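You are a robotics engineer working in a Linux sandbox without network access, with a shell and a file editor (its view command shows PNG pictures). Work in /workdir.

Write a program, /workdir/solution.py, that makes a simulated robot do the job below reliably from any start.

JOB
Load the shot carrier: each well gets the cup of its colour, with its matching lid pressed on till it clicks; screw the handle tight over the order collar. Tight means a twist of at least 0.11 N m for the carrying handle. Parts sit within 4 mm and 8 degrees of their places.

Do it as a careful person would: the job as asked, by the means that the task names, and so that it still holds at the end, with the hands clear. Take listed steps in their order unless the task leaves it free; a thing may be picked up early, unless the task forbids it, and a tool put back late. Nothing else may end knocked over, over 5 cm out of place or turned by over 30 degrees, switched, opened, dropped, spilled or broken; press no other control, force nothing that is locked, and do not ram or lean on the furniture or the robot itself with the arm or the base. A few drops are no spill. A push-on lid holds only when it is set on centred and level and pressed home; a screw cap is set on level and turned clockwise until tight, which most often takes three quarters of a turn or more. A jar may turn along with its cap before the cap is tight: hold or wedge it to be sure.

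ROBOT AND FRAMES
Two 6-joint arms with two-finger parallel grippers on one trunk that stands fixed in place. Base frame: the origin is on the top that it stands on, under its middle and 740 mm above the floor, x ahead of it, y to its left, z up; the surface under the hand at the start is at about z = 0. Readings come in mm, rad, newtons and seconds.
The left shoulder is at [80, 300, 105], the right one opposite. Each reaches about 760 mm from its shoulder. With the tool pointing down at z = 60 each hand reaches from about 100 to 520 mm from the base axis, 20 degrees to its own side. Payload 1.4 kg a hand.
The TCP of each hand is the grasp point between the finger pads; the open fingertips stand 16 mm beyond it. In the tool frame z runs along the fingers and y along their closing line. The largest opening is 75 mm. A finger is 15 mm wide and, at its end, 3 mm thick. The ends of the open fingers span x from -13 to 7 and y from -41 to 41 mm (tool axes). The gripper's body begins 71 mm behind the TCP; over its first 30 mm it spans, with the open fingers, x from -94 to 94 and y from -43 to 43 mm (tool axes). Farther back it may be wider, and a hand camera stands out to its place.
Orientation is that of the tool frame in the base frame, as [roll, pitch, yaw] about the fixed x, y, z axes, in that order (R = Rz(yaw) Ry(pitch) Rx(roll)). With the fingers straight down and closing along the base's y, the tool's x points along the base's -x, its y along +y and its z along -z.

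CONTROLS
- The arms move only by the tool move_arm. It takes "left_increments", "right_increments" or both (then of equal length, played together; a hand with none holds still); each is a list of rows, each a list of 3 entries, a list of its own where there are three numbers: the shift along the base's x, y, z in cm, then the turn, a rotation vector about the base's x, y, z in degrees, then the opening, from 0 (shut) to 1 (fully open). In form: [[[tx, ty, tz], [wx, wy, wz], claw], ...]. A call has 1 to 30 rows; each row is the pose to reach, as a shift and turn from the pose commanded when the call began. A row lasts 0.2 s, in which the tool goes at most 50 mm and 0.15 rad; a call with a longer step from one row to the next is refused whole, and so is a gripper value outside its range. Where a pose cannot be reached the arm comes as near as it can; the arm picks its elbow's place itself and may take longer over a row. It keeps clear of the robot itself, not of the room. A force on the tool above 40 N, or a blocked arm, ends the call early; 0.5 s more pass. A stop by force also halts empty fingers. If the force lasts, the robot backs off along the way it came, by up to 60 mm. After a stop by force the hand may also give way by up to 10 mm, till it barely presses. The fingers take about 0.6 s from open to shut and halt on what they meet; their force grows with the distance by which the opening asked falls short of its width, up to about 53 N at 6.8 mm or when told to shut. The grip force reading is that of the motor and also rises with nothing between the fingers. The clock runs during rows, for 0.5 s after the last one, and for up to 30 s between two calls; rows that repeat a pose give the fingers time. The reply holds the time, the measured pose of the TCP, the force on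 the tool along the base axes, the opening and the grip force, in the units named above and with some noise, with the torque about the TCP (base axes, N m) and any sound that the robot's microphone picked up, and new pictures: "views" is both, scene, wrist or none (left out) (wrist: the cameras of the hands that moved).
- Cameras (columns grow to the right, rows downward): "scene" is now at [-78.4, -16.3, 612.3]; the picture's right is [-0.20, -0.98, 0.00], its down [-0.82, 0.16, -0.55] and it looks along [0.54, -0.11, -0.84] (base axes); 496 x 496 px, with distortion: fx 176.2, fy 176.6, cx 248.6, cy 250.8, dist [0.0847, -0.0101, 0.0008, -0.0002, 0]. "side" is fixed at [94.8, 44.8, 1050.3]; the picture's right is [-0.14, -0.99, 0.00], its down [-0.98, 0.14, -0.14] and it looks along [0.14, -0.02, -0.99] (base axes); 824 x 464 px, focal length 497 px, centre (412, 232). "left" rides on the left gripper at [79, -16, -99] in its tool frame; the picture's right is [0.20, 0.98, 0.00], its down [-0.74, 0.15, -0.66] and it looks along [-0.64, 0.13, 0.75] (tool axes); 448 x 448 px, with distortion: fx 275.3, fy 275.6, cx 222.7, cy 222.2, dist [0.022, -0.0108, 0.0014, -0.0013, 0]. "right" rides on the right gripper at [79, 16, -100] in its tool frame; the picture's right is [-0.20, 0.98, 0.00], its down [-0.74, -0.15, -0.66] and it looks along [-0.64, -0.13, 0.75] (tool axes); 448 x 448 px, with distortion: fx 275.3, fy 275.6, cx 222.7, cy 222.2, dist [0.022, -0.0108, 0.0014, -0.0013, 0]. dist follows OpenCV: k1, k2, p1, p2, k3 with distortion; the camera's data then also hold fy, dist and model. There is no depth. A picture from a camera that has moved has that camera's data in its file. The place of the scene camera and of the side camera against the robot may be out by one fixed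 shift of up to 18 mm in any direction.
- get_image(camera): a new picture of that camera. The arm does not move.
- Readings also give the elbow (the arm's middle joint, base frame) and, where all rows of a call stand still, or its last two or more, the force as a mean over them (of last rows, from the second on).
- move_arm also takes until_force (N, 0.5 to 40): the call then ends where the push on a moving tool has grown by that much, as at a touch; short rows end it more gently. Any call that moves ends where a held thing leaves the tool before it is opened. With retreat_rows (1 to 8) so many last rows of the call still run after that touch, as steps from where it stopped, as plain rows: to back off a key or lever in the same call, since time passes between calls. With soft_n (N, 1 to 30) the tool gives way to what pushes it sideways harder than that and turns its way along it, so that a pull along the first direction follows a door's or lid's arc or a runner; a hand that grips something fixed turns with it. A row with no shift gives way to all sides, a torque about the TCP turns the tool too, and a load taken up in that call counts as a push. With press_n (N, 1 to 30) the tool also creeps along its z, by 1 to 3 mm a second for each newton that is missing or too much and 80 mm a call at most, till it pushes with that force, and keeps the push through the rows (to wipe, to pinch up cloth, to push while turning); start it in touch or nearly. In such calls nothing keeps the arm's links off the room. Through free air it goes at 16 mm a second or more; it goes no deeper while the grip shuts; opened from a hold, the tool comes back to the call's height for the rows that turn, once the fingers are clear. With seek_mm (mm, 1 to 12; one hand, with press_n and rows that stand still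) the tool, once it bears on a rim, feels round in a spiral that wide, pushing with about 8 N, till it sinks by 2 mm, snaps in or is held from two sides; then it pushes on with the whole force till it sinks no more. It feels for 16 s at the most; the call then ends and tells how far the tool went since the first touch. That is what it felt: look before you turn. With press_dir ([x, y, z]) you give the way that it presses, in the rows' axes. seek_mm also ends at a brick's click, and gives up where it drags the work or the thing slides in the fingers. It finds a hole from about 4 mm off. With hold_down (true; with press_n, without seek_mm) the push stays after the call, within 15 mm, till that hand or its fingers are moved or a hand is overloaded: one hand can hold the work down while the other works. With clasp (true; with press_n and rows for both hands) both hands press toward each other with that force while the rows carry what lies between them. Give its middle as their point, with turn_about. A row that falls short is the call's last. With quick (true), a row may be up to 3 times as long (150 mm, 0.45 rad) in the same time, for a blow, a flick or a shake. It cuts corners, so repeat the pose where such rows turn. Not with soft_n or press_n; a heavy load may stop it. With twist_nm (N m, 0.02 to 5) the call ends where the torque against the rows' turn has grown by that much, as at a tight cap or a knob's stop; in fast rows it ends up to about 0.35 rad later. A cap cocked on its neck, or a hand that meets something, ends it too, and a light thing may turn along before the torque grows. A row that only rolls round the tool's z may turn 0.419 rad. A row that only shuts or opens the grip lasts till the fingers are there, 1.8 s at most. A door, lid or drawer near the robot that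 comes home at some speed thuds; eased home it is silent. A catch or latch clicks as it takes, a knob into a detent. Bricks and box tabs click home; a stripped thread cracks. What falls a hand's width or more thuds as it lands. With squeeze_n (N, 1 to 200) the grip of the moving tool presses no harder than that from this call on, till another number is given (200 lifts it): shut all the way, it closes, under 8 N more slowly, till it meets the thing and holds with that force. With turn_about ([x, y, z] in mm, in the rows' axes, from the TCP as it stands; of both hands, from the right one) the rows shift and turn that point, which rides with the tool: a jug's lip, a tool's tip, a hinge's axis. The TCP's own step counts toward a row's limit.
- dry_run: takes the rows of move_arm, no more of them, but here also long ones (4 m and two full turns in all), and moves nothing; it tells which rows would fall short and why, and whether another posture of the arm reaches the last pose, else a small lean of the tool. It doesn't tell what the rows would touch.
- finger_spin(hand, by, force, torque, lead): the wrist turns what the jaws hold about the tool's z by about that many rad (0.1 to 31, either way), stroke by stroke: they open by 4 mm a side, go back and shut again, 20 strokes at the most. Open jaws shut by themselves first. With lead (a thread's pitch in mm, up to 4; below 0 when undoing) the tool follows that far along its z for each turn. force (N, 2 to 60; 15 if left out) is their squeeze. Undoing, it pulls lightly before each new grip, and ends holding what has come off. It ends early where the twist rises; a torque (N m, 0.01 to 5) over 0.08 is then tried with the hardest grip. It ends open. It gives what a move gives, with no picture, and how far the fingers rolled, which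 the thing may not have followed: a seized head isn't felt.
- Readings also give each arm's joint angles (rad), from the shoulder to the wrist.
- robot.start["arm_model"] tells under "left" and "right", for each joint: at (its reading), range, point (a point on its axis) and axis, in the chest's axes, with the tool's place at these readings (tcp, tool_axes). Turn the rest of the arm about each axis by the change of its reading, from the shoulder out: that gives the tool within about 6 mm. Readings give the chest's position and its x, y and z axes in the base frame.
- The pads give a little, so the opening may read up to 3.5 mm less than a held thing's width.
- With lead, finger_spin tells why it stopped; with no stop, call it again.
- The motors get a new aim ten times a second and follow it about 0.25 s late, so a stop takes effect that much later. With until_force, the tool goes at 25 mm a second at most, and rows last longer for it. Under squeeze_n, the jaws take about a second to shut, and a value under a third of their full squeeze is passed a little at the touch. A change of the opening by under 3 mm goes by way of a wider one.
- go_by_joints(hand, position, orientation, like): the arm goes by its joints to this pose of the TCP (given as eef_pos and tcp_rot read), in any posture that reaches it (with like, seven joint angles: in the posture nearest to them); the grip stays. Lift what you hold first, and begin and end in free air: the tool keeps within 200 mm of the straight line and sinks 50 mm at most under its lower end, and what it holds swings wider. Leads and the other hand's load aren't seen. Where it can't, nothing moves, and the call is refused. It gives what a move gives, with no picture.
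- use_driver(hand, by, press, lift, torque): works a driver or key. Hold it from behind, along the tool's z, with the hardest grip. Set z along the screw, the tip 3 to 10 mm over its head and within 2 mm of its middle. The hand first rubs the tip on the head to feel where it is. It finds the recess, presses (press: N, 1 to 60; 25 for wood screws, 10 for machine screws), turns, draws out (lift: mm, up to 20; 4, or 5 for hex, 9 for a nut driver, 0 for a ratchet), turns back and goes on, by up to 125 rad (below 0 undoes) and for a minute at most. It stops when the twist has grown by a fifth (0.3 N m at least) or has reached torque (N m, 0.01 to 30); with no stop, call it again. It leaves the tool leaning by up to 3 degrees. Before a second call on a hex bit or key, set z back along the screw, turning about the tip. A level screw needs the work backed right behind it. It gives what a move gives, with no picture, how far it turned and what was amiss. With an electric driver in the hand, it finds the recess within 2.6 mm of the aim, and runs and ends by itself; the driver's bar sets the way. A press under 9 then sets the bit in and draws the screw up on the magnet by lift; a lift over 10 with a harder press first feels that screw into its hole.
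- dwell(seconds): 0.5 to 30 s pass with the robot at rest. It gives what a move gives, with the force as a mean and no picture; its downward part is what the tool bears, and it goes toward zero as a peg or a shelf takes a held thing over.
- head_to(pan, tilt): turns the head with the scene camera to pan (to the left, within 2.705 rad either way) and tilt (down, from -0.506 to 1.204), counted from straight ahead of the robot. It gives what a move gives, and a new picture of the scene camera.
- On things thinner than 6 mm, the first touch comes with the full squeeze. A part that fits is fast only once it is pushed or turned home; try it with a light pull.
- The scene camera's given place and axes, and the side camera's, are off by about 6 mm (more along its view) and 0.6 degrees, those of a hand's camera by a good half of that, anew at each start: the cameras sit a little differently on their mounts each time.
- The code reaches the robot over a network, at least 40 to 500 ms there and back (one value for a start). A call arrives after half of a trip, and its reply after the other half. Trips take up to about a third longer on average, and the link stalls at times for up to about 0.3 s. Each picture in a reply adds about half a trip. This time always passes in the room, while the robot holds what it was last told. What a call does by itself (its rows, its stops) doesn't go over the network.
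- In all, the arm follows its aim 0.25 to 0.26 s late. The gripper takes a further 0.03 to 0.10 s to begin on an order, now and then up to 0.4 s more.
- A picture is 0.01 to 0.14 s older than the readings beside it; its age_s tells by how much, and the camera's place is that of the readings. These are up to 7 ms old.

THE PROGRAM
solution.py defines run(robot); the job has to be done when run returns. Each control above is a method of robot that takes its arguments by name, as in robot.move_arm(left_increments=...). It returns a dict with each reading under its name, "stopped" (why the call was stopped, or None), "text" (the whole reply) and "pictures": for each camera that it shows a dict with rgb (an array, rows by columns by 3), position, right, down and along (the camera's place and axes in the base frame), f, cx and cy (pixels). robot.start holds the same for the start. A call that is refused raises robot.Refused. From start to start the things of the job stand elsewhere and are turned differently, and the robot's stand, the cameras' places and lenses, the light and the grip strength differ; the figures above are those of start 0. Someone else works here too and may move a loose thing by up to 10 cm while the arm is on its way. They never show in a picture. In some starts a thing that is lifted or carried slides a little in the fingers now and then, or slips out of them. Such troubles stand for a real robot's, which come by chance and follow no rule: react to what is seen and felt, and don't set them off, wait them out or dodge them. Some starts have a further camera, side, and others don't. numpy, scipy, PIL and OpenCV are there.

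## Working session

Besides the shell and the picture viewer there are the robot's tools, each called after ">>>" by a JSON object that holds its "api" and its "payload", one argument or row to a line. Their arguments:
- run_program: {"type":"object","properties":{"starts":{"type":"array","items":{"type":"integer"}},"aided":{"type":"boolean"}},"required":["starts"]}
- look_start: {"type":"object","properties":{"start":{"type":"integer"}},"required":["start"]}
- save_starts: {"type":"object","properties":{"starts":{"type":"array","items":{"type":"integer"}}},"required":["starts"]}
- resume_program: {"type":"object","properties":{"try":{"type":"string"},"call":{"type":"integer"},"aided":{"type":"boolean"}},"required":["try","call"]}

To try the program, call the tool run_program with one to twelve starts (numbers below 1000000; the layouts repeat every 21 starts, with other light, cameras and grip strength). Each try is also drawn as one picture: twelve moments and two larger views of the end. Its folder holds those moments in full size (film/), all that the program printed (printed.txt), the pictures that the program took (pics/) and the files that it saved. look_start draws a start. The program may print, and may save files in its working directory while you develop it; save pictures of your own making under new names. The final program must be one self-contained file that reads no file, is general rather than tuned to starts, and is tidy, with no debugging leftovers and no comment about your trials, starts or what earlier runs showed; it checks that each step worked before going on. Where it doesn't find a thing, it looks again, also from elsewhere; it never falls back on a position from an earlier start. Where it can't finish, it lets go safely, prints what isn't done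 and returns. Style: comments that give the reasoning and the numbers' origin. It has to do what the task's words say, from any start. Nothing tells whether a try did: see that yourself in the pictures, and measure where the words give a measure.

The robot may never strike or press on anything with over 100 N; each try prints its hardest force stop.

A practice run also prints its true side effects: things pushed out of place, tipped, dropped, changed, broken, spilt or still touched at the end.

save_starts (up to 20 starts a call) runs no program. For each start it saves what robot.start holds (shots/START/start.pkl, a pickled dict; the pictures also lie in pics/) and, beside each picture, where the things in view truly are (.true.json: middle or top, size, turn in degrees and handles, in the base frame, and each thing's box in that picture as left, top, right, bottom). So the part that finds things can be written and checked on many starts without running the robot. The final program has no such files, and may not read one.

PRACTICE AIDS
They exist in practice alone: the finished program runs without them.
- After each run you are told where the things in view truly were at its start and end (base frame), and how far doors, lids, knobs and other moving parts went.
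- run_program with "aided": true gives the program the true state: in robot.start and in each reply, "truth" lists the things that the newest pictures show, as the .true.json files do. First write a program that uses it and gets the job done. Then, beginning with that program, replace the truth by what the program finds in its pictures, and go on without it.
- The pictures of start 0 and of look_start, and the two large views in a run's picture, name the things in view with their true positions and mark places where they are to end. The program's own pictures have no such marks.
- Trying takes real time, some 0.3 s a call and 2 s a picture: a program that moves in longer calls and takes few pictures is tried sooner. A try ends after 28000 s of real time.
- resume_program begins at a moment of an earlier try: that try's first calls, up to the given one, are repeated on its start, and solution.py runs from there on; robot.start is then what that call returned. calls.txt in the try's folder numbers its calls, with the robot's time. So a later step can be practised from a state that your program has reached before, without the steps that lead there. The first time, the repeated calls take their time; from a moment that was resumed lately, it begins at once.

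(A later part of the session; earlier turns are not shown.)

```bash
cd /workdir/dev; ./s 27 120 120 | grep -Ev "^\[[5-8][0-9] .*seek|DONE|\! move" | head -50; ./o 27:109 settle | sed -n '/plan handle/,$p' | cut -c1-130 | head -24
```

```text
== 027_start105/out.txt
[96 236s] slid 0.55 0.90
[103 258s] slid 0.53 0.74
[107 267s] slid 0.50 0.80
[124 314s] FAILED the right arm did not get there: stopped in row 20 (right hand): the arm was blocked; the commanded po
[140 362s] seek yellow cup 0 3 [325. -17. 0.] 0.92 T[-3 2 0] t0
== 027_start106/out.txt
[52 103s] found yellow cup [765. 36. 0.] 0.61 T[10 1 0] t0
[143 370s] slid 0.39 0.82
[166 434s] slid aside [-1. -4. 1.4] T[9 2 -4] t0
[212 554s] relay handle [210. -180. 0.] right 5.00
[222 600s] FAILED the right arm did not get there: stopped in row 10 (right hand): the held thing left the tool; the com
[231 623s] seek handle 0 3 [99. -174. 0.] 0.77 T[-4 6 0] t0
[242 660s] seek red lid 0 4 [85. -125. 0.] 0.96 T[-2 7 0] t0
[242 660s] relay handle [210. -180. 0.] right 5.00
[298 822s] FAILED the yellow lid is not where it was
[306 847s] seek yellow lid 0 3 [372. 143. 0.] 1.05 T[4 3 0] t0
== 027_start107/out.txt
[55 121s] found handle [145. -225. 0.] 0.78 T[12 -1 0] t0
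== 027_start108/out.txt
[126 308s] FAILED the yellow cup is not where it was
[133 324s] seek yellow cup 0 3 [420. 134. 0.] 0.91 T[0 0 0] t0
== 027_start109/out.txt
[155 384s] FAILED the red lid is not where it was
[162 402s] seek red lid 0 3 [243. -6. 0.] 1.08 T[-1 4 0] t0
[251 650s] slid 0.40 0.71
[251 650s] FAILED the right arm does not reach [429. -58. 195.]
[264 681s] seek handle 0 3 [302. -29. 0.] 1.03 T[-1 3 0] t0
[277 713s] slid 0.61 0.79
[302 768s] FAILED the handle did not stay on the stud
[317 805s] seek handle 0 3 [358. -134. 0.] 0.46 T[15 109 -4] t100
[337 851s] seek wide [145. -464. 0.] 0.61 T[227 440 -4] t100
[344 869s] seek handle 12 3 [254. -519. 0.] 0.47 T[119 494 -4] t100
[344 869s] seek wide [296. -518. 0.] 0.59 T[77 493 -4] t100
[352 894s] seek handle 15 3 [371. -644. 0.] 0.48 T[2 619 -4] t100
[352 894s] seek wide [443. -910. 0.] 0.54 T[-70 886 -4] t100
[358 910s] seek handle 18 3 [538. -935. 0.] 0.30 T[-165 910 -4] t100
[358 910s] seek wide [390. -646. 0.] 0.53 T[-17 622 -4] t100
[358 910s] FAILED the handle is nowhere to be seen
[375 954s] seek handle 0 3 [355. -135. 0.] 0.47 T[18 111 -4] t100
[395 1000s] seek wide [234. -615. 0.] 0.59 T[138 591 -4] t100
[401 1016s] seek handle 12 3 [364. -647. 0.] 0.42 T[9 623 -4] t100
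[401 1016s] seek wide [137. -455. 0.] 0.60 T[235 430 -4] t100
[409 1038s] seek handle 15 3 [32. -507. 0.] 0.47 T[340 483 -4] t100
[409 1038s] seek wide [399. -702. 0.] 0.42 T[-27 678 -4] t100
[417 1066s] seek handle 18 3 [266. -708. 0.] 0.43 T[106 684 -4] t100
[417 1066s] seek wide [261. 482. 0.] 0.42 T[112 -506 -4] t100
[417 1066s] FAILED the handle is nowhere to be seen
[434 1112s] seek handle 0 3 [354. -134. 0.] 0.47 T[19 110 -4] t100
[454 1159s] seek wide [235. -616. 0.] 0.60 T[137 591 -4] t100
[242 630s] plan handle 16.90 right 30.00 47.87 56.00 83.14
[244 635s] locate handle 0.83 114 [-0.2 1.1 -0.5] [303. -22.1 -0.5] T[0 2 1] t0
[246 640s] locate handle 0.88 129 [0.9 -0.4 -0.6] [303.9 -22.5 -1.1] T[-1 2 1] t0
[248 645s] locate handle 0.71 107 [-0. -0.1 -0. ] [303.9 -22.6 -1.2] T[-1 3 1] t0
[248 645s] grasp miss [0.24 -0.45 -0.37]
[249 647s] gripped 30.70 46.40
[251 650s] slid 0.40 0.71
[251 650s] grip handle 30.40 0.71 104 [7.2 0.4 19.7] [-0.3 -2.4 0.2] T[-2 1 1] t1
[251 650s] FAILED the right arm does not reach [429. -58. 195.]
[254 659s] lowered to -4 [2.5 0.6 -0.6] [-1, -0.3, -1.1] T[0 4 0] t0
[256 662s] let go handle T[-1 2 1] t0
[264 681s] seek handle 0 3 [302. -29. 0.] 1.03 T[-1 3 0] t0
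[264 681s] plan handle 16.90 right 30.00 47.44 56.00 83.14
[266 686s] locate handle 0.90 120 [-0.6 0.1 -0.8] [301.3 -28.8 -0.8] T[-1 3 1] t0
[268 691s] locate handle 0.86 126 [0. 0.1 -0.3] [301.3 -28.7 -1. ] T[-1 3 1] t0
[270 696s] locate handle 0.68 104 [0. 0.2 -0.3] [301.3 -28.5 -1.3] T[-1 2 1] t0
[270 696s] grasp miss [-0.01 0.18 -0.34]
[271 698s] gripped 30.70 46.20
[273 700s] grip handle 30.70 0.71 107 [-0.9 0.4 -1.2] [-0.4 -2. 0.2] T[0 2 -1] t1
[275 708s] grip handle 30.70 0.73 109 [-0.1 -0.5 0.4] [0.4 0.2 -0.2] T[0 1 -1] t2
[275 708s] carrier 0.84 202 [-0.2 -0.4 0.3] [0.2 -0.1 -0.1]
[275 708s] line up [0. -0.5 -38.2]
[277 713s] slid 0.61 0.79
[277 713s] grip handle 30.70 0.79 117 [-12.5 -1.8 8.3] [0.7 -6. -0.3] T[-4 -12 0] t3grep: warning: stray \ before !
```

View /workdir/runs/027_start109/film.png

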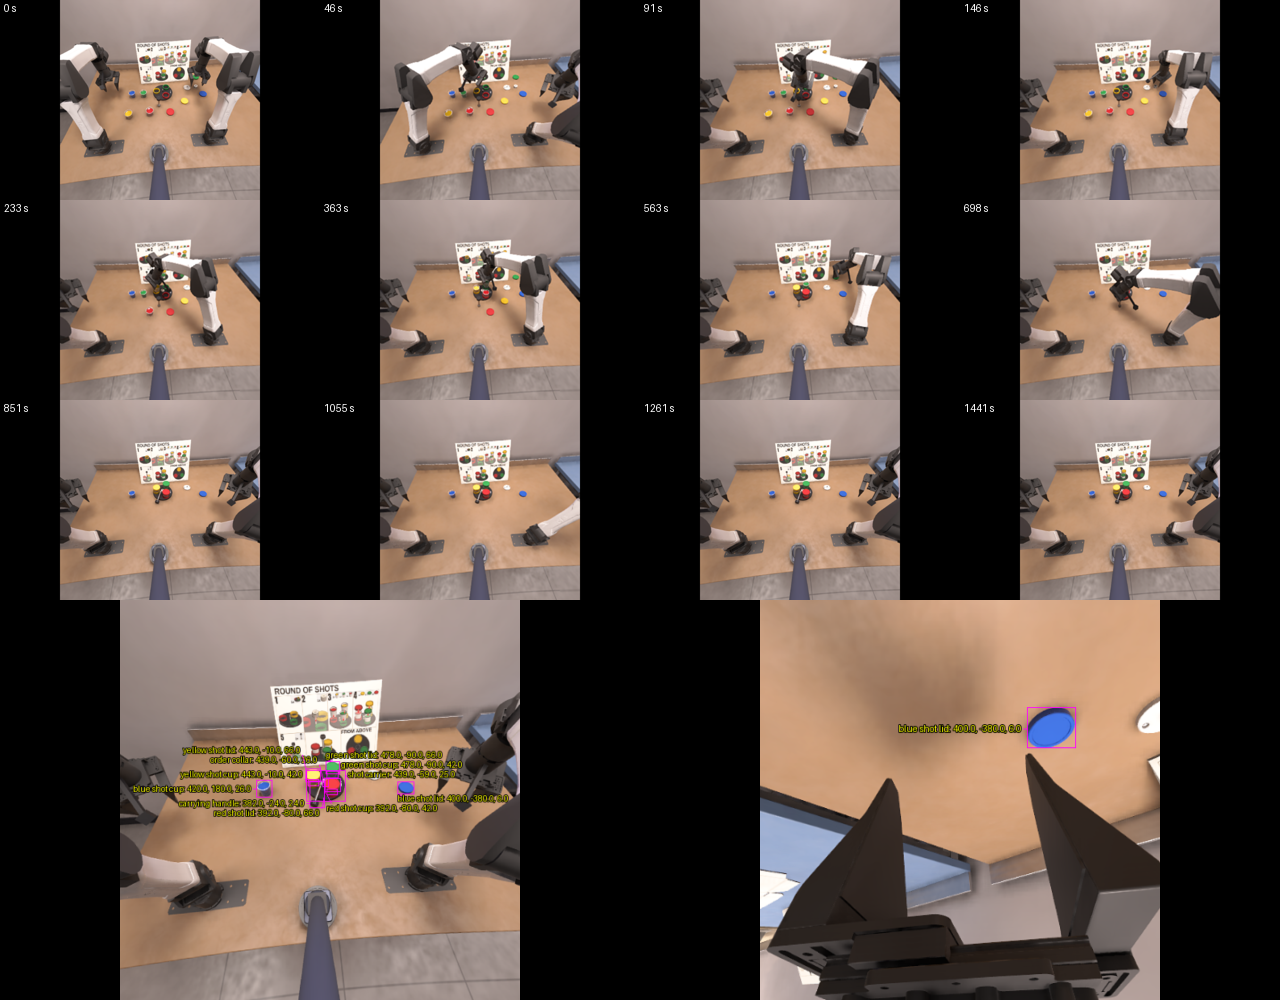

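```bash
cd /workdir; wc -l src/*.py; cat src/a_head.py src/c_parts.py
```

```text
  118 src/a_head.py
   57 src/b_kin.py
   41 src/c_parts.py
  220 src/d_vision.py
  198 src/e_arm.py
  178 src/f_room.py
  117 src/g_find.py
  238 src/h_survey.py
  257 src/i_hands.py
  113 src/i_reach.py
  214 src/j_job.py
   17 src/z_run.py
 1768 total
"""Load the shot carrier in the leaflet's order: collar, cups, lids, handle.

Lengths are mm, angles rad, forces N.  The working frame has the table top at z = 0.

The arms' readings are some degrees off and their joints stick, while the collar and the
handle leave about 1 mm of play on the stud.  So each arm first calibrates itself on the
carrier, every pick and every placing is aimed with the hand's own camera, and every fine
move ends in a small dying shake that frees the joints from their friction.
"""
import copy
import functools
import itertools
from collections import namedtuple

import cv2
import numpy as np
from scipy.spatial.distance import cdist
from scipy.spatial.transform import Rotation

DEG, TURN = np.pi / 180, 2 * np.pi
UP = np.array([0.0, 0.0, 1.0])


class Failed(Exception):
    """A step did not work; the message says what was seen or felt."""


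# ---------------------------------------------------------------------------- geometry

def rot(vector):
    return Rotation.from_rotvec(vector).as_matrix()


def rotvec(matrix):
    return Rotation.from_matrix(matrix).as_rotvec()


def rot_x(a):
    c, s = np.cos(a), np.sin(a)
    return np.array([[1, 0, 0], [0, c, -s], [0, s, c]])


def rot_y(a):
    c, s = np.cos(a), np.sin(a)
    return np.array([[c, 0, s], [0, 1, 0], [-s, 0, c]])


def rot_z(a):
    c, s = np.cos(a), np.sin(a)
    return np.array([[c, -s, 0], [s, c, 0], [0, 0, 1]])


def norm(v):
    return np.linalg.norm(v, axis=-1)


def unit(v):
    return v / (norm(v)[..., None] + 1e-12)


def wrap(angle):
    return (angle + np.pi) % (2 * np.pi) - np.pi


def heading(angle):
    return np.array([np.cos(angle), np.sin(angle), 0.0])


def turn_between(a, b):
    """The shortest rotation that takes the unit vector a to b."""
    return rot(unit(np.cross(a, b)) * np.arccos(np.clip(a @ b, -1, 1)))


def circle(radius, z, count, first=0.0, last=360.0):
    """Points on a level arc; its ends are given in degrees."""
    a = (first + (last - first) * (np.arange(count) + 0.5) / count) * DEG
    return np.c_[radius * np.cos(a), radius * np.sin(a), np.full(count, float(z))]


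class Pose:
    """A rigid transform: position p and rotation R."""

    def __init__(self, p=(0, 0, 0), R=np.eye(3)):
        self.p, self.R = np.array(p, float), R

    def __mul__(self, other):
        return Pose(self.p + self.R @ other.p, self.R @ other.R)

    def __call__(self, points):
        return np.asarray(points, float) @ self.R.T + self.p

    def inverse(self):
        return Pose(-self.R.T @ self.p, self.R.T)

    def shifted(self, shift):
        return Pose(self.p + shift, self.R)

    def raised(self, height):
        return self.shifted(height * UP)

    def toward(self, other, share):
        return Pose(self.p + share * (other.p - self.p), rot(share * rotvec(other.R @ self.R.T)) @ self.R)

    def lean(self):
        """Angle between its z axis and the vertical."""
        return np.arccos(np.clip(self.R[2, 2], -1, 1))


def tool_axes(yaw, tilt):
    """Jaws level, the camera looking toward yaw, the fingers pointing forward of straight down by tilt."""
    return rot_z(yaw) @ rot_y(np.pi - tilt)


def yaw_and_tilt(R):
    yaw = np.arctan2(-R[0, 1], R[1, 1])
    return yaw, np.arctan2(R[:, 2] @ heading(yaw), -R[2, 2])


# ---------------------------------------------------------------------------- the parts

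# Every part is a stack of upright cylinders about its foot.  The sizes were measured by fitting
# these outlines to pictures from many sides.  `stuff` names the look of the surface: edges of
# "shiny" stuff have no fixed colour, "plain" stuff only hides what lies behind it, and beside
# "murky" stuff no edge is trusted at all.
Solid = namedtuple("Solid", "stuff radius bottom top bore x y", defaults=(0.0, 0.0, 0.0))

COLOURS = ("red", "green", "yellow", "blue")
DECK, WELL_TOP, STUD_TOP, WELL_CIRCLE = 16.0, 32.0, 49.0, 50.0
CUP_HEIGHT, DRINK_LEVEL, LID_HEIGHT, COLLAR_HEIGHT, HANDLE_HEIGHT = 51.7, 42.8, 10.8, 19.6, 104.0
LID_SEAT = 44.0  # a closed lid's skirt ends this far above its cup's foot


def part_solids(kind, colour=None):
    if kind == "cup":
        return [Solid(colour, 22.6, DRINK_LEVEL - 0.05, DRINK_LEVEL), Solid("plain", 20.0, 0, DRINK_LEVEL - 0.05),
                Solid("plain", 23.2, DRINK_LEVEL - 0.05, 50.05, 22.6), Solid("shiny", 25.06, 50.05, CUP_HEIGHT, 23.4)]
    if kind == "lid":
        return [Solid(colour, 27.66, 0, LID_HEIGHT)]
    if kind == "collar":
        return [Solid("shiny", 13.85, 0, COLLAR_HEIGHT, 5.24), Solid("plain", 5.24, 0, COLLAR_HEIGHT - 0.05)]
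    if kind == "handle":
        return [Solid("black", 15.8, 89.9, HANDLE_HEIGHT), Solid("shiny", 6.15, 18.3, 89.9), Solid("shiny", 10.5, 0, 18.3)]
    return [Solid("white", 28.0, 0, 5.0), Solid("murky", 4.0, 5.0, 20.0)]


def carrier_solids(wells):
    """The empty carrier; wells maps each colour to its well's middle in the carrier's frame."""
    solids = [Solid("black", 78.9, 0, DECK - 2), Solid("black", 77.0, DECK - 2, DECK), Solid("murky", 4.5, DECK, STUD_TOP)]
    for colour, (x, y, _) in wells.items():
        solids += [Solid(colour, 26.25, DECK, WELL_TOP - 2, 21.75, x, y),
                   Solid(colour, 26.25, WELL_TOP - 2, WELL_TOP, 22.9, x, y)]
    return solids


def moved_solids(solids, shift):
    return [s._replace(x=s.x + shift[0], y=s.y + shift[1], bottom=s.bottom + shift[2], top=s.top + shift[2])
            for s in solids]
```

```bash
cd /workdir; cat src/j_job.py src/z_run.py
```

```text
# ---------------------------------------------------------------------------- the job

PITCH, THREAD = 1.25, 4.0  # M8; the handle first rests on the thread this far above the collar
# How far above its seat each kind meets its counterpart, and how well it has to be centred there.
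ENTRY = {"collar": (STUD_TOP - DECK, 0.6), "cup": (WELL_TOP - DECK, 1.0), "lid": (CUP_HEIGHT - LID_SEAT, 0.7),
         "handle": (STUD_TOP - DECK - COLLAR_HEIGHT - THREAD, 0.6)}


class Job(Reaching):
    def measure_carrier(self, view):
        """The carrier's pose in a view, if it shows well enough; the room's map follows it."""
        solids = self.loaded_solids()
        fit = fit_outline(view, solids, self.carrier, (4, 4, 2), np.array([0.4, 0.4, 3]) * DEG)
        if fit.share < 0.6:
            tops = {t.colour: t.seat[2] + t.solids[0].top for kind in ("cup", "lid")
                    for t in self.things.values() if t.kind == kind and t.seat is not None}
            rough = find_carrier(view, self.wells, self.carrier.p, tops)[0]
            moved = fit_outline(view, solids, rough, (10, 10, 2), np.array([0.4, 0.4, 8]) * DEG, (9, 6, 4, 2.5, 2))
            log("carrier search", fit.share, moved.share)  # DEV
            fit = moved if moved.share > fit.share + 0.1 else fit
        log("carrier", fit.share, fit.count, (fit.pose.p - self.carrier.p).round(1), (rotvec(fit.pose.R @ self.carrier.R.T) / DEG).round(1))  # DEV
        keep("carrier", view=view, solids=solids, pose=fit.pose, name="carrier")  # DEV
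        if fit.share < 0.45 or fit.count < 40:
            return None
        self.carrier = Pose(fit.pose.p * [1, 1, 0], turn_between(fit.pose.R[:, 2], UP) @ fit.pose.R)
        for thing in self.things.values():
            if thing.seat is not None:
                thing.place = self.carrier(thing.seat)
        return fit.pose

    def shows_seated(self, view, thing):
        """Whether a view shows the thing in its seat, to within the 4 mm that the job allows."""
        seat, others = thing.seat, [s._replace(stuff="plain") for s in self.loaded_solids(thing)]
        carrier = self.measure_carrier(view) or self.carrier
        fit = fit_outline(view, moved_solids(thing.solids, seat) + others, carrier, 1, 0, (4, 2.5, 2))
        # One picture hardly tells the distance, so only the miss across the line of sight counts.
        miss = norm(np.cross(fit.pose.p - carrier.p, unit(carrier(seat + thing.height * UP) - view.pose.p)))
        log("seated?", thing.name, fit.share, fit.count, miss, true_miss(self, thing.name, carrier(seat)))  # DEV
        keep("seated", view=view, solids=moved_solids(thing.solids, seat) + others, pose=fit.pose, name=thing.name)  # DEV
        return fit.share > 0.45 and miss < 4

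    def line_up(self, arm, seat, yaw):
        """Bring the held thing upright to just above a seat; returns the tool's pose that seats it."""
        entry, tolerance = ENTRY[arm.held.kind]
        goal = Pose(self.carrier(seat), rot_z(yaw)) * arm.grip.inverse()
        for _ in range(6):
            far = norm((goal.p - arm.pose.p)[:2]) > 12
            if far:
                self.travel(arm, goal.raised(OVER_LOAD - seat[2] - 3))
            else:
                arm.settle(goal.raised(entry + 5))
            view = arm.look()
            self.measure_grip(arm, view)
            carrier = self.measure_carrier(view)
            if carrier is None:
                raise Failed("the carrier is not where it was")
            goal = Pose(carrier(seat), rot_z(yaw)) * arm.grip.inverse()
            miss = goal(arm.grip.p) - arm.pose(arm.grip.p)
            log("line up", miss.round(1))  # DEV
            if not far and norm(miss[:2]) < tolerance:
                break
        return goal

    def insert(self, arm, seat, yaw):
        """Lower the held thing into a seat; where it stays high it bears on a rim, and is lifted and aimed anew."""
        entry = ENTRY[arm.held.kind][0]
        for nudge in (0, 0, 1.5, -1.5):  # along the line of sight, where the camera is least sure
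            goal = self.line_up(arm, seat, yaw).shifted(nudge * heading(yaw))
            if (entry < 12 or self.lower(arm, goal, entry - 9) < entry - 4) and self.lower(arm, goal, -3) < 4.5:
                return goal
            arm.glide(goal.raised(entry + 5), step=3, shake=0.7)
        raise Failed(f"the {arm.held.name} does not go into its seat")

    def press(self, arm, goal, clicks):
        """Push the held lid down harder and harder until it clicks, which takes about 12 N."""
        for force in np.arange(4, 27, 2.5):
            skid = norm((arm.pose(arm.grip.p) - goal(arm.grip.p))[:2])
            if arm.clicks > clicks or skid > 5:
                break
            arm.glide(arm.bearing_down(goal, force), step=2, shake=0.7, calm=5)
            log("pressed", force, (rot_z(-yaw_and_tilt(goal.R)[0]) @ (arm.pose(arm.grip.p) - goal(arm.grip.p))).round(1), arm.reply[arm.hand + "_force"], true_miss(self, arm.held.name, goal(arm.grip.p)))  # DEV
        arm.glide(goal, step=6, calm=5)
        if arm.clicks == clicks:
            raise Failed(f"the {arm.held.name} did not click")

    def screw(self, arm, seat):
        """Turn the held handle clockwise about the stud, stroke by stroke, until it is tight.

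        The loaded carrier turns along on the table from about 0.15 N m, too near the 0.11 that is asked for.
        So the hand presses it down with 6 N, under which it holds to 0.4 N m.
        """
        def pose(yaw, push=0):
            proud = max(0, THREAD - handle.turned / TURN * PITCH)
            return arm.bearing_down(Pose(self.carrier(seat) + proud * UP, rot_z(yaw)) * arm.grip.inverse(), push)

        def carrier_turn():
            view, before = arm.look(rows=3), self.carrier
            hide_solids(view, handle.solids, arm.pose * arm.grip)
            self.measure_carrier(view)
            return rotvec(before.R @ self.carrier.R.T)[2]

        handle, twists, dragged, resisted = arm.held, arm.held.twists, 0.0, False
        yaw, tilt = yaw_and_tilt(arm.aim().R)
        run = longest_run(self.stances(arm, handle, self.carrier(seat), tilt, [50], 6, 70, 0.07))
        if len(run) < 3:
            raise Failed("there is no room to turn the handle")
        while handle.turned < 2 * THREAD / PITCH * TURN:
            carrier_turn()
            while yaw > run[0].yaw + 3 * DEG:
                ending = resisted or handle.turned > (THREAD / PITCH - 0.35) * TURN
                step = min(yaw - run[0].yaw, (7 if ending else 24) * DEG)
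                push = 6 if ending else min(6, 2 + handle.turned)  # lightly while the thread catches
                arm.send([arm.reach(pose(y, push)) for y in np.linspace(yaw, yaw - step, int(step / (5 * DEG)) + 2)])
                yaw -= step
                handle.turned += step
                dragged = 0.6 * dragged + carrier_turn()  # fading, so that slow wobble does not add up
                twists.append(arm.reply[arm.hand + "_wrist_torque"][2])
                log("screw", round(handle.turned / DEG), "T", twists[-1], "drag", dragged / DEG, "lag", wrap(yaw_and_tilt(arm.pose.R)[0] - yaw) / DEG, arm.reply[arm.hand + "_force"], true_screw())  # DEV
                # Turning freely, the reading scatters by 0.06 N m about its median.
                if (twists[-1] - np.median(twists)) / 0.26 + dragged / (14 * DEG) > 1:
                    if ending:
                        arm.glide(pose(yaw_and_tilt(arm.pose.R)[0]), step=4)
                        return
                    resisted, dragged = True, 0.0
            arm.glide(pose(yaw), step=4)
            arm.set_opening(50)
            arm.follow([arm.reach(pose(y)) for y in np.linspace(yaw, run[-1].yaw, 22)])
            yaw = run[-1].yaw
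            arm.settle(pose(yaw))
            arm.set_opening(0)
            if not arm.is_holding():
                raise Failed("the handle did not stay on the stud")
        raise Failed("the handle does not get tight")

    def plan_for(self, thing, goal):
        """A plan to take a thing to goal, after bringing it nearer or clearing its neighbours away if need be."""
        def wanted():
            return self.choose(thing, goal, screwing=thing.kind == "handle")

        plan = wanted()
        for _ in range(3):
            if plan is None and self.distance(thing) > 610:
                self.bring_nearer(thing)
                plan = wanted()
        # A hand that leans much sees its place badly; a stance that costs 20 leaves the fingers some 4 mm of room.
        cramped = plan is None or plan.take.cost > 20
        if (cramped or plan.tilt > 42 * DEG) and not thing.turned:
            parts = sorted(filter(self.belongs, self.loose_things()), key=lambda t: norm(t.place - thing.place))
            if any(self.rearrange(t, wanted, plan.cost - 3 if plan else np.inf) for t in parts[:4 if cramped else 1]):
                plan = wanted()
        if plan is None:
            raise Failed(f"no arm can take the {thing.name} to the carrier")
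        log("plan", thing.name, plan.cost, plan.arm.hand, plan.tilt / DEG, plan.take.yaw / DEG, plan.take.opening, plan.put.yaw / DEG)  # DEV
        return plan

    def mount(self, thing, seat, wary):
        """Take a thing to its seat, fasten it, let go and check that it is there."""
        rest = seat + THREAD * UP * (thing.kind == "handle")
        plan = self.plan_for(thing, self.carrier(rest))
        arm = plan.arm
        if thing.turned:  # already on the thread, so it must not be lifted
            self.grasp(thing, plan._replace(take=plan.put), wary=False)
        else:
            self.pick(thing, plan, wary)
            clicks = arm.clicks
            goal = self.insert(arm, rest, plan.put.yaw)
            if thing.kind == "lid":
                self.press(arm, goal, clicks)
        if thing.kind == "handle":
            keep("screw", job=self, seat=seat, hand=arm.hand)  # DEV
            self.screw(arm, seat)
        thing.seat, thing.fastened = seat, True
        self.let_go(arm)
        arm.opening = WIDE
        if not self.shows_seated(arm.look(rows=2), thing):
            raise Failed(f"the {thing.name} does not show in its seat")

    def recover(self, thing, seat):
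        """After a mishap: free the hands and find out whether the thing is in its seat or where else it is."""
        for arm in self.arms.values():
            self.free_hand(arm)
        if self.target is not thing and self.target in self.loose_things():
            self.seek(self.target)
        if norm((thing.place - self.carrier.p)[:2]) < 90:
            thing.seat = seat
            if any(self.shows_seated(view, thing) for view in self.close_views(self.carrier.p)):
                return
        thing.seat = None
        self.seek(thing)
        thing.turned, thing.fastened = 0.0, False

    def seats(self):
        """Each part's seat in the leaflet's order; of one kind the near ones go first, which clears the way to the far ones."""
        seats = {"collar": DECK * UP}
        for kind, height in (("cup", 0), ("lid", LID_SEAT)):
            parts = sorted((self.things[f"{colour} {kind}"] for colour in self.wells), key=self.distance)
            seats.update({t.name: self.wells[t.colour] + height * UP for t in parts})
        return {**seats, "handle": (DECK + COLLAR_HEIGHT) * UP}

    def load(self, thing, seat):
        keep("load", job=self, name=thing.name, seat=seat)  # DEV
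        for attempt in range(7):
            try:
                if attempt:
                    self.recover(thing, seat)
                if thing.seat is None or (thing.kind in ("lid", "handle") and not thing.fastened):
                    self.mount(thing, seat, wary=attempt < 3)
                return
            except (Failed, self.robot.Refused) as error:
                log("FAILED", error)  # DEV
                trouble = error
        raise Failed(trouble)


def run(robot):
    robot = Rec(robot)  # DEV
    job = Job(robot)
    to_do = {"parts": None}
    try:
        job.look_round()
        to_do = job.seats()
        for name, seat in list(to_do.items()):
            job.load(job.things[name], seat)
            del to_do[name]
        print("The carrier is loaded and its handle is tight.")
        log("DONE")  # DEV
    except (Failed, robot.Refused) as error:
        print(f"Stopped: {error}.  Not loaded: {', '.join(to_do)}.")
        log("STOPPED", error)  # DEV
    for arm in job.arms.values():
        job.withdraw(arm)
```

```bash
cd /workdir; cat src/i_hands.py
```

```text
# ---------------------------------------------------------------------------- picking and placing

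# How each kind is held: the height on its axis that comes to (x, z) of the tool frame, and the squeeze.
# A cup hangs by its rim with the fingertips still above the well's ring; the collar is taken by its upper half.
Hold = namedtuple("Hold", "height x z squeeze")
HOLDS = {"cup": Hold(51, -6, -8, 18), "lid": Hold(6, -0.5, 10, 30), "collar": Hold(14, -1, 8, 25),
         "handle": Hold(96, -3, 2, 50)}
Stance = namedtuple("Stance", "cost yaw opening")
Plan = namedtuple("Plan", "cost arm tilt take put")
OVER_CUPS = CUP_HEIGHT + 10  # fingertips at this height pass over all that stands on the table but the handle
OVER_LOAD = DECK + LID_SEAT + LID_HEIGHT + 10  # and a part's foot at this one, over all on the carrier


def hold_pose(thing, foot, yaw, tilt):
    """The tool's pose that holds a thing standing at foot, with the fingertips at least 1.5 mm above that."""
    hold, axes = HOLDS[thing.kind], tool_axes(yaw, tilt)
    pose = Pose(foot + hold.height * UP - axes @ [hold.x, 0, hold.z], axes)
    return pose.raised(max(0, foot[2] + 1.5 - tip_height(pose)))


def tip_height(pose):
    return pose(FINGER[:3])[:, 2].min()


def hover_height(thing, pose):
    """How far above a holding pose the hand stops to look."""
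    return max(OVER_CUPS, thing.place[2] + thing.height + 10) - tip_height(pose)


def least_share(thing):
    """How much of its outline a thing shows at least; the handle's chrome shaft mirrors the table behind it."""
    return 0.3 if thing.kind == "handle" else 0.45


def longest_run(stances):
    """The most stances that follow each other without a gap in yaw."""
    gaps = np.nonzero(np.diff([s.yaw for s in stances]) > 11 * DEG)[0] + 1
    return max((stances[a:b] for a, b in zip([0, *gaps], [*gaps, len(stances)])), key=len)


class Hands(Survey):
    """Takes things and sets them down."""

    target = None  # the thing that a hand last went for

    def stances(self, arm, thing, foot, tilt, openings, lift, widest=120, least_margin=0.03):
        """Each way to hold a thing at foot, and `lift` above it, turned up to `widest` degrees from the arm."""
        gap = self.obstacles(arm, [thing], later=True)
        found = []
        for turn in range(-widest, widest + 1, 10):
            yaw = self.bearing(arm, foot) + turn * DEG
            pose = hold_pose(thing, foot, yaw, tilt)
            joints = arm.joints_for(pose)
            margin = min(joint_margin(joints), joint_margin(arm.joints_for(pose.raised(lift))))
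            if margin < least_margin:
                continue
            clear_when_shut = gap(arm_balls(arm, joints, 2 * thing.radius + 5))
            for opening in openings:
                clear = min(gap(arm_balls(arm, joints, opening)), clear_when_shut)
                if clear > 1:
                    cost = (turn / 45) ** 2 + 60 / min(clear, 20) + 0.3 / min(margin, 0.15)
                    found.append(Stance(cost + 0.3 * (openings[0] - opening), yaw, opening))
        return found

    def choose(self, thing, goal, screwing=False):
        """The best arm and stances to take a thing and to set its foot down at goal, or None."""
        openings = [min(WIDE, 2 * thing.radius + spare) for spare in (24, 11)]
        plans = []
        for arm, tilt in itertools.product(self.arms.values(), np.arange(0, 56, 5) * DEG):
            hover = hover_height(thing, hold_pose(thing, thing.place, 0, tilt))
            take = min(self.stances(arm, thing, thing.place, tilt, openings, hover), default=None)
            if take is None:
                continue
            take = take._replace(cost=take.cost + 20 * len(self.crowding(thing)))
            if screwing:  # from the anticlockwise end of as long a stroke as there is room for
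                run = longest_run(self.stances(arm, thing, goal, tilt, openings[:1], OVER_LOAD - goal[2], 60, 0.07))
                put = run[-1]._replace(cost=100 / len(run)) if len(run) > 3 else None
            else:
                lift = OVER_LOAD - goal[2] if goal[2] else hover
                put = min(self.stances(arm, thing, goal, tilt, [2 * thing.radius + 5], lift), default=None)
            if put:  # at about 15 degrees the camera sees the held thing and its place best
                plans.append(Plan(take.cost + put.cost + (tilt / DEG - 15) ** 2 / 80, arm, tilt, take, put))
        return min(plans, key=lambda plan: plan.cost, default=None)

    def locate(self, view, thing, span):
        """Update a thing's place from a view, which must show it within about `span` of where it was."""
        def fit_from(start):
            return fit_outline(view, thing.solids, guess, (span, span, 3), 0, start=start)

        guess = Pose(thing.place)
        places = thing.place * [1, 1, 0] + grid(*[np.arange(-span, span + 1, 3)] * 2, [0])
        fit = best_fit(map(fit_from, (guess, Pose(best_place([view], part_probes(thing), places, (3, 3, 0))[0]))))
        # A cup's rim has two edges, and a fit may lock onto the wrong one: try nearer, farther, higher and lower.
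        sight = unit(fit.pose(thing.height * UP) - view.pose.p)
        fit = best_fit([fit] + [fit_from(fit.pose.shifted(far * sight + up * UP)) for far, up in grid([-5, 5], [-1.5, 1.5])])
        log("locate", thing.name, fit.share, fit.count, (fit.pose.p - thing.place).round(1), fit.pose.p.round(1), true_miss(self, thing.name, fit.pose.p))  # DEV
        keep("locate", view=view, solids=thing.solids, pose=fit.pose, name=thing.name, guess=guess, span=span)  # DEV
        if fit.share < least_share(thing):
            raise Failed(f"the {thing.name} is not where it was")
        thing.place = fit.pose.p
        return fit.share  # DEV

    def grasp(self, thing, plan, wary=True):
        """Go down round a thing in three stages, looking after each, and shut the fingers on it."""
        def goal():
            return hold_pose(thing, thing.place, plan.take.yaw, plan.tilt)

        arm, self.target = plan.arm, thing
        self.park(self.other(arm))
        self.travel(arm, goal().raised(hover_height(thing, goal())))
        view = self.hand_view(arm)
        self.locate(view, thing, 15)
        for stray in self.strays(view, thing) if wary else ():
            log("stray", stray.name)  # DEV
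            self.seek(stray)
            raise Failed(f"the {stray.name} was in the way")
        arm.opening = plan.take.opening
        for height in (thing.place[2] + thing.height + 4 - tip_height(goal()), 0):
            arm.settle(goal().raised(height))
            self.locate(arm.look(), thing, 3)
        log("grasp miss", (goal().p - arm.pose.p).round(2))  # DEV
        if norm(goal().p - arm.pose.p) > 1.5:
            arm.settle(goal())
        self.shut(arm, thing, plan.take.yaw)

    def shut(self, arm, thing, yaw):
        arm.grasp = arm.grip = arm.pose.inverse() * Pose(thing.place, rot_z(yaw))
        arm.grasp.p[1] = 0  # the fingers draw it to their middle
        arm.set_opening(0, squeeze_n=HOLDS[thing.kind].squeeze)
        arm.held, thing.seat = thing, None
        log("gripped", arm.width, arm.reply[arm.hand + "_grip_force"])  # DEV
        if not arm.is_holding():
            raise Failed(f"the fingers shut to {arm.width:.0f} mm on the {thing.name}")

    def crowding(self, thing):
        """The taller neighbours that a thing could catch on as it is lifted."""
        return [t for t in self.loose_things()
                if t.height > thing.height and norm((t.place - thing.place)[:2]) < t.berth + thing.radius + 5]

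    def pick(self, thing, plan, wary=True):
        arm = plan.arm
        away = unit(sum(((thing.place - t.place) * [1, 1, 0] for t in self.crowding(thing)), np.zeros(3)))
        self.grasp(thing, plan, wary)
        arm.glide(arm.aim().shifted((hover_height(thing, arm.pose) - 3) * UP + 12 * away), step=8)
        self.measure_grip(arm, arm.look())

    def measure_grip(self, arm, view):
        """See how the held thing sits between the fingers, and mask it in the view."""
        def fit_from(start, shift_sd, swing_sd):
            return fit_outline(in_tool, thing.solids, arm.grasp, (shift_sd, 0.5, shift_sd), np.array([1, swing_sd, 1]) * DEG,
                               pivot=HOLDS[thing.kind].height * UP, start=start)

        thing, in_tool = arm.held, view.unmasked()
        if not arm.is_holding():
            raise Failed(f"the {thing.name} slipped out of the fingers")
        for other in self.things.values():
            if other.kind == "cup" and thing.kind == "lid" and other.colour == thing.colour:  # their edges look alike
                hide_solids(in_tool, [Solid("plain", other.radius, 0, other.height)], Pose(other.place))
            elif other.seat is not None and (other.place - arm.pose.p)[:2] @ unit((view.pose.p - arm.pose.p)[:2]) > 25:
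                hide_solids(in_tool, other.solids, Pose(other.place))
        in_tool.pose = arm.mount
        fit = fit_from(arm.grip, 2, 0.3 if thing.kind == "lid" else 3)
        if fit.share < 0.68:  # it may have slid or swung between the pads
            slid = best_fit(fit_from(Pose([x, 0, z], rot_y(swing * DEG)) * arm.grip, 6, 9)
                            for x, z, swing in grid([-4, 4], [0, 6], [-10, 0, 10]))
            if slid.share > fit.share + 0.15 and slid.count > 1.2 * fit.count:
                log("slid", fit.share, slid.share)  # DEV
                fit, arm.grasp = slid, slid.pose
        log("grip", thing.name, arm.width, fit.share, fit.count, (fit.pose.p - arm.grip.p).round(1), (rotvec(fit.pose.R @ arm.grip.R.T) / DEG).round(1), true_miss(self, thing.name, arm.pose(fit.pose.p)))  # DEV
        keep("grip", view=in_tool, solids=thing.solids, pose=fit.pose, name=thing.name, guess=arm.grip)  # DEV
        if fit.share > least_share(thing) + 0.05:
            arm.grip = fit.pose
        hide_solids(view, thing.solids, arm.pose * arm.grip)

    def lower(self, arm, goal, height):
        """Shake the held thing down toward `height` above goal; returns how high it stays."""
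        arm.glide(goal.raised(height), step=1.5, shake=0.7, calm=5)
        log("lowered to", height, (rot_z(-yaw_and_tilt(goal.R)[0]) @ (arm.pose(arm.grip.p) - goal(arm.grip.p))).round(1), arm.reply[arm.hand + "_force"], true_miss(self, arm.held.name, goal(arm.grip.p)))  # DEV
        return arm.pose.p[2] - goal.p[2]

    def let_go(self, arm):
        """Open just enough to clear the thing, and rise until the fingertips are above it."""
        thing = arm.held
        thing.place = arm.pose(arm.grip.p)
        arm.set_opening(2 * thing.radius + 6)
        arm.held = None
        arm.glide(arm.aim().raised(thing.place[2] + thing.height + 12 - tip_height(arm.pose)), step=3, shake=0.5)
        log("let go", thing.name, true_miss(self, thing.name, thing.place))  # DEV

    def free_spots(self, thing):
        """Places with room for the fingers, nearest first; between the arms and the things there is surely table."""
        known = [arm_base(hand) for hand in SIDE] + [self.carrier.p] + [t.place for t in self.things.values()]
        table = cv2.convexHull(np.float32(known)[:, :2].copy())
        spots = np.array([s for s in grid(np.arange(150, 600, 30), np.arange(-420, 421, 30), [0])
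                          if cv2.pointPolygonTest(table, tuple(s[:2]), False) > 0])
        room = [norm((spots - t.place)[:, :2]) - t.radius for t in self.things.values() if t is not thing]
        room += [norm(spots - self.carrier.p) - 79, -self.leaflet.inverse()(spots)[:, 0]]
        spots = spots[np.min(room, axis=0) > thing.radius + 25]
        return spots[np.argsort(norm(spots - thing.place))]

    def set_down(self, arm, spot, yaw):
        thing = arm.held
        goal = Pose(spot, rot_z(yaw)) * arm.grip.inverse()
        self.travel(arm, goal.raised(25))
        arm.settle(goal.raised(12))
        for depth in (4, 9, 14):  # until the table holds it up
            if self.lower(arm, goal, -depth) > 2.5 - depth:
                break
        self.let_go(arm)
        thing.place[2] = 0

    def rearrange(self, moved, wanted, limit):
        """Set a thing down elsewhere, so that the plan which `wanted` makes costs less than limit; False if no place will do."""
        home, choices = moved.place, []
        spots = self.free_spots(moved)
        for spot in spots[::len(spots) // 14 + 1]:
            first = self.choose(moved, spot)
            moved.place = spot
            second = first and first.take.cost < 20 and wanted()
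            moved.place = home
            if second and second.cost < limit:
                choices.append((first.cost / 2 + second.cost + norm(spot - home) / 200, first, spot))
        if choices:
            _, plan, spot = min(choices, key=lambda choice: choice[0])
            log("relay", moved.name, spot, plan.arm.hand, plan.tilt / DEG)  # DEV
            self.pick(moved, plan)
            self.set_down(plan.arm, spot, plan.put.yaw)
            self.rise(plan.arm)
        return bool(choices)

    def free_hand(self, arm):
        """After a mishap: put back on the table what the hand still holds, and lift it clear."""
        thing = arm.held
        if thing:  # a move ends where the thing leaves the fingers
            thing.place = arm.pose(arm.grip.p) * [1, 1, 0]
        if arm.is_holding() and thing.turned:
            self.let_go(arm)
        elif arm.is_holding():
            tilt = yaw_and_tilt(arm.grip.R.T)[1]
            choices = [(stance.cost + norm(spot - thing.place) / 50, stance.yaw, tuple(spot))
                       for spot in self.free_spots(thing)[:40]
                       for stance in self.stances(arm, thing, spot, tilt, [2 * thing.radius + 6], 45, 60)]
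            if not choices:
                raise Failed(f"there is no room to put the {thing.name} down")
            _, yaw, spot = min(choices)
            self.set_down(arm, spot, yaw)
        arm.held = None
        self.rise(arm)

    def withdraw(self, arm):
        try:
            self.free_hand(arm)
            self.park(arm)
        except (Failed, self.robot.Refused) as error:
            print(f"The {arm.hand} hand is not clear: {error}.")
```

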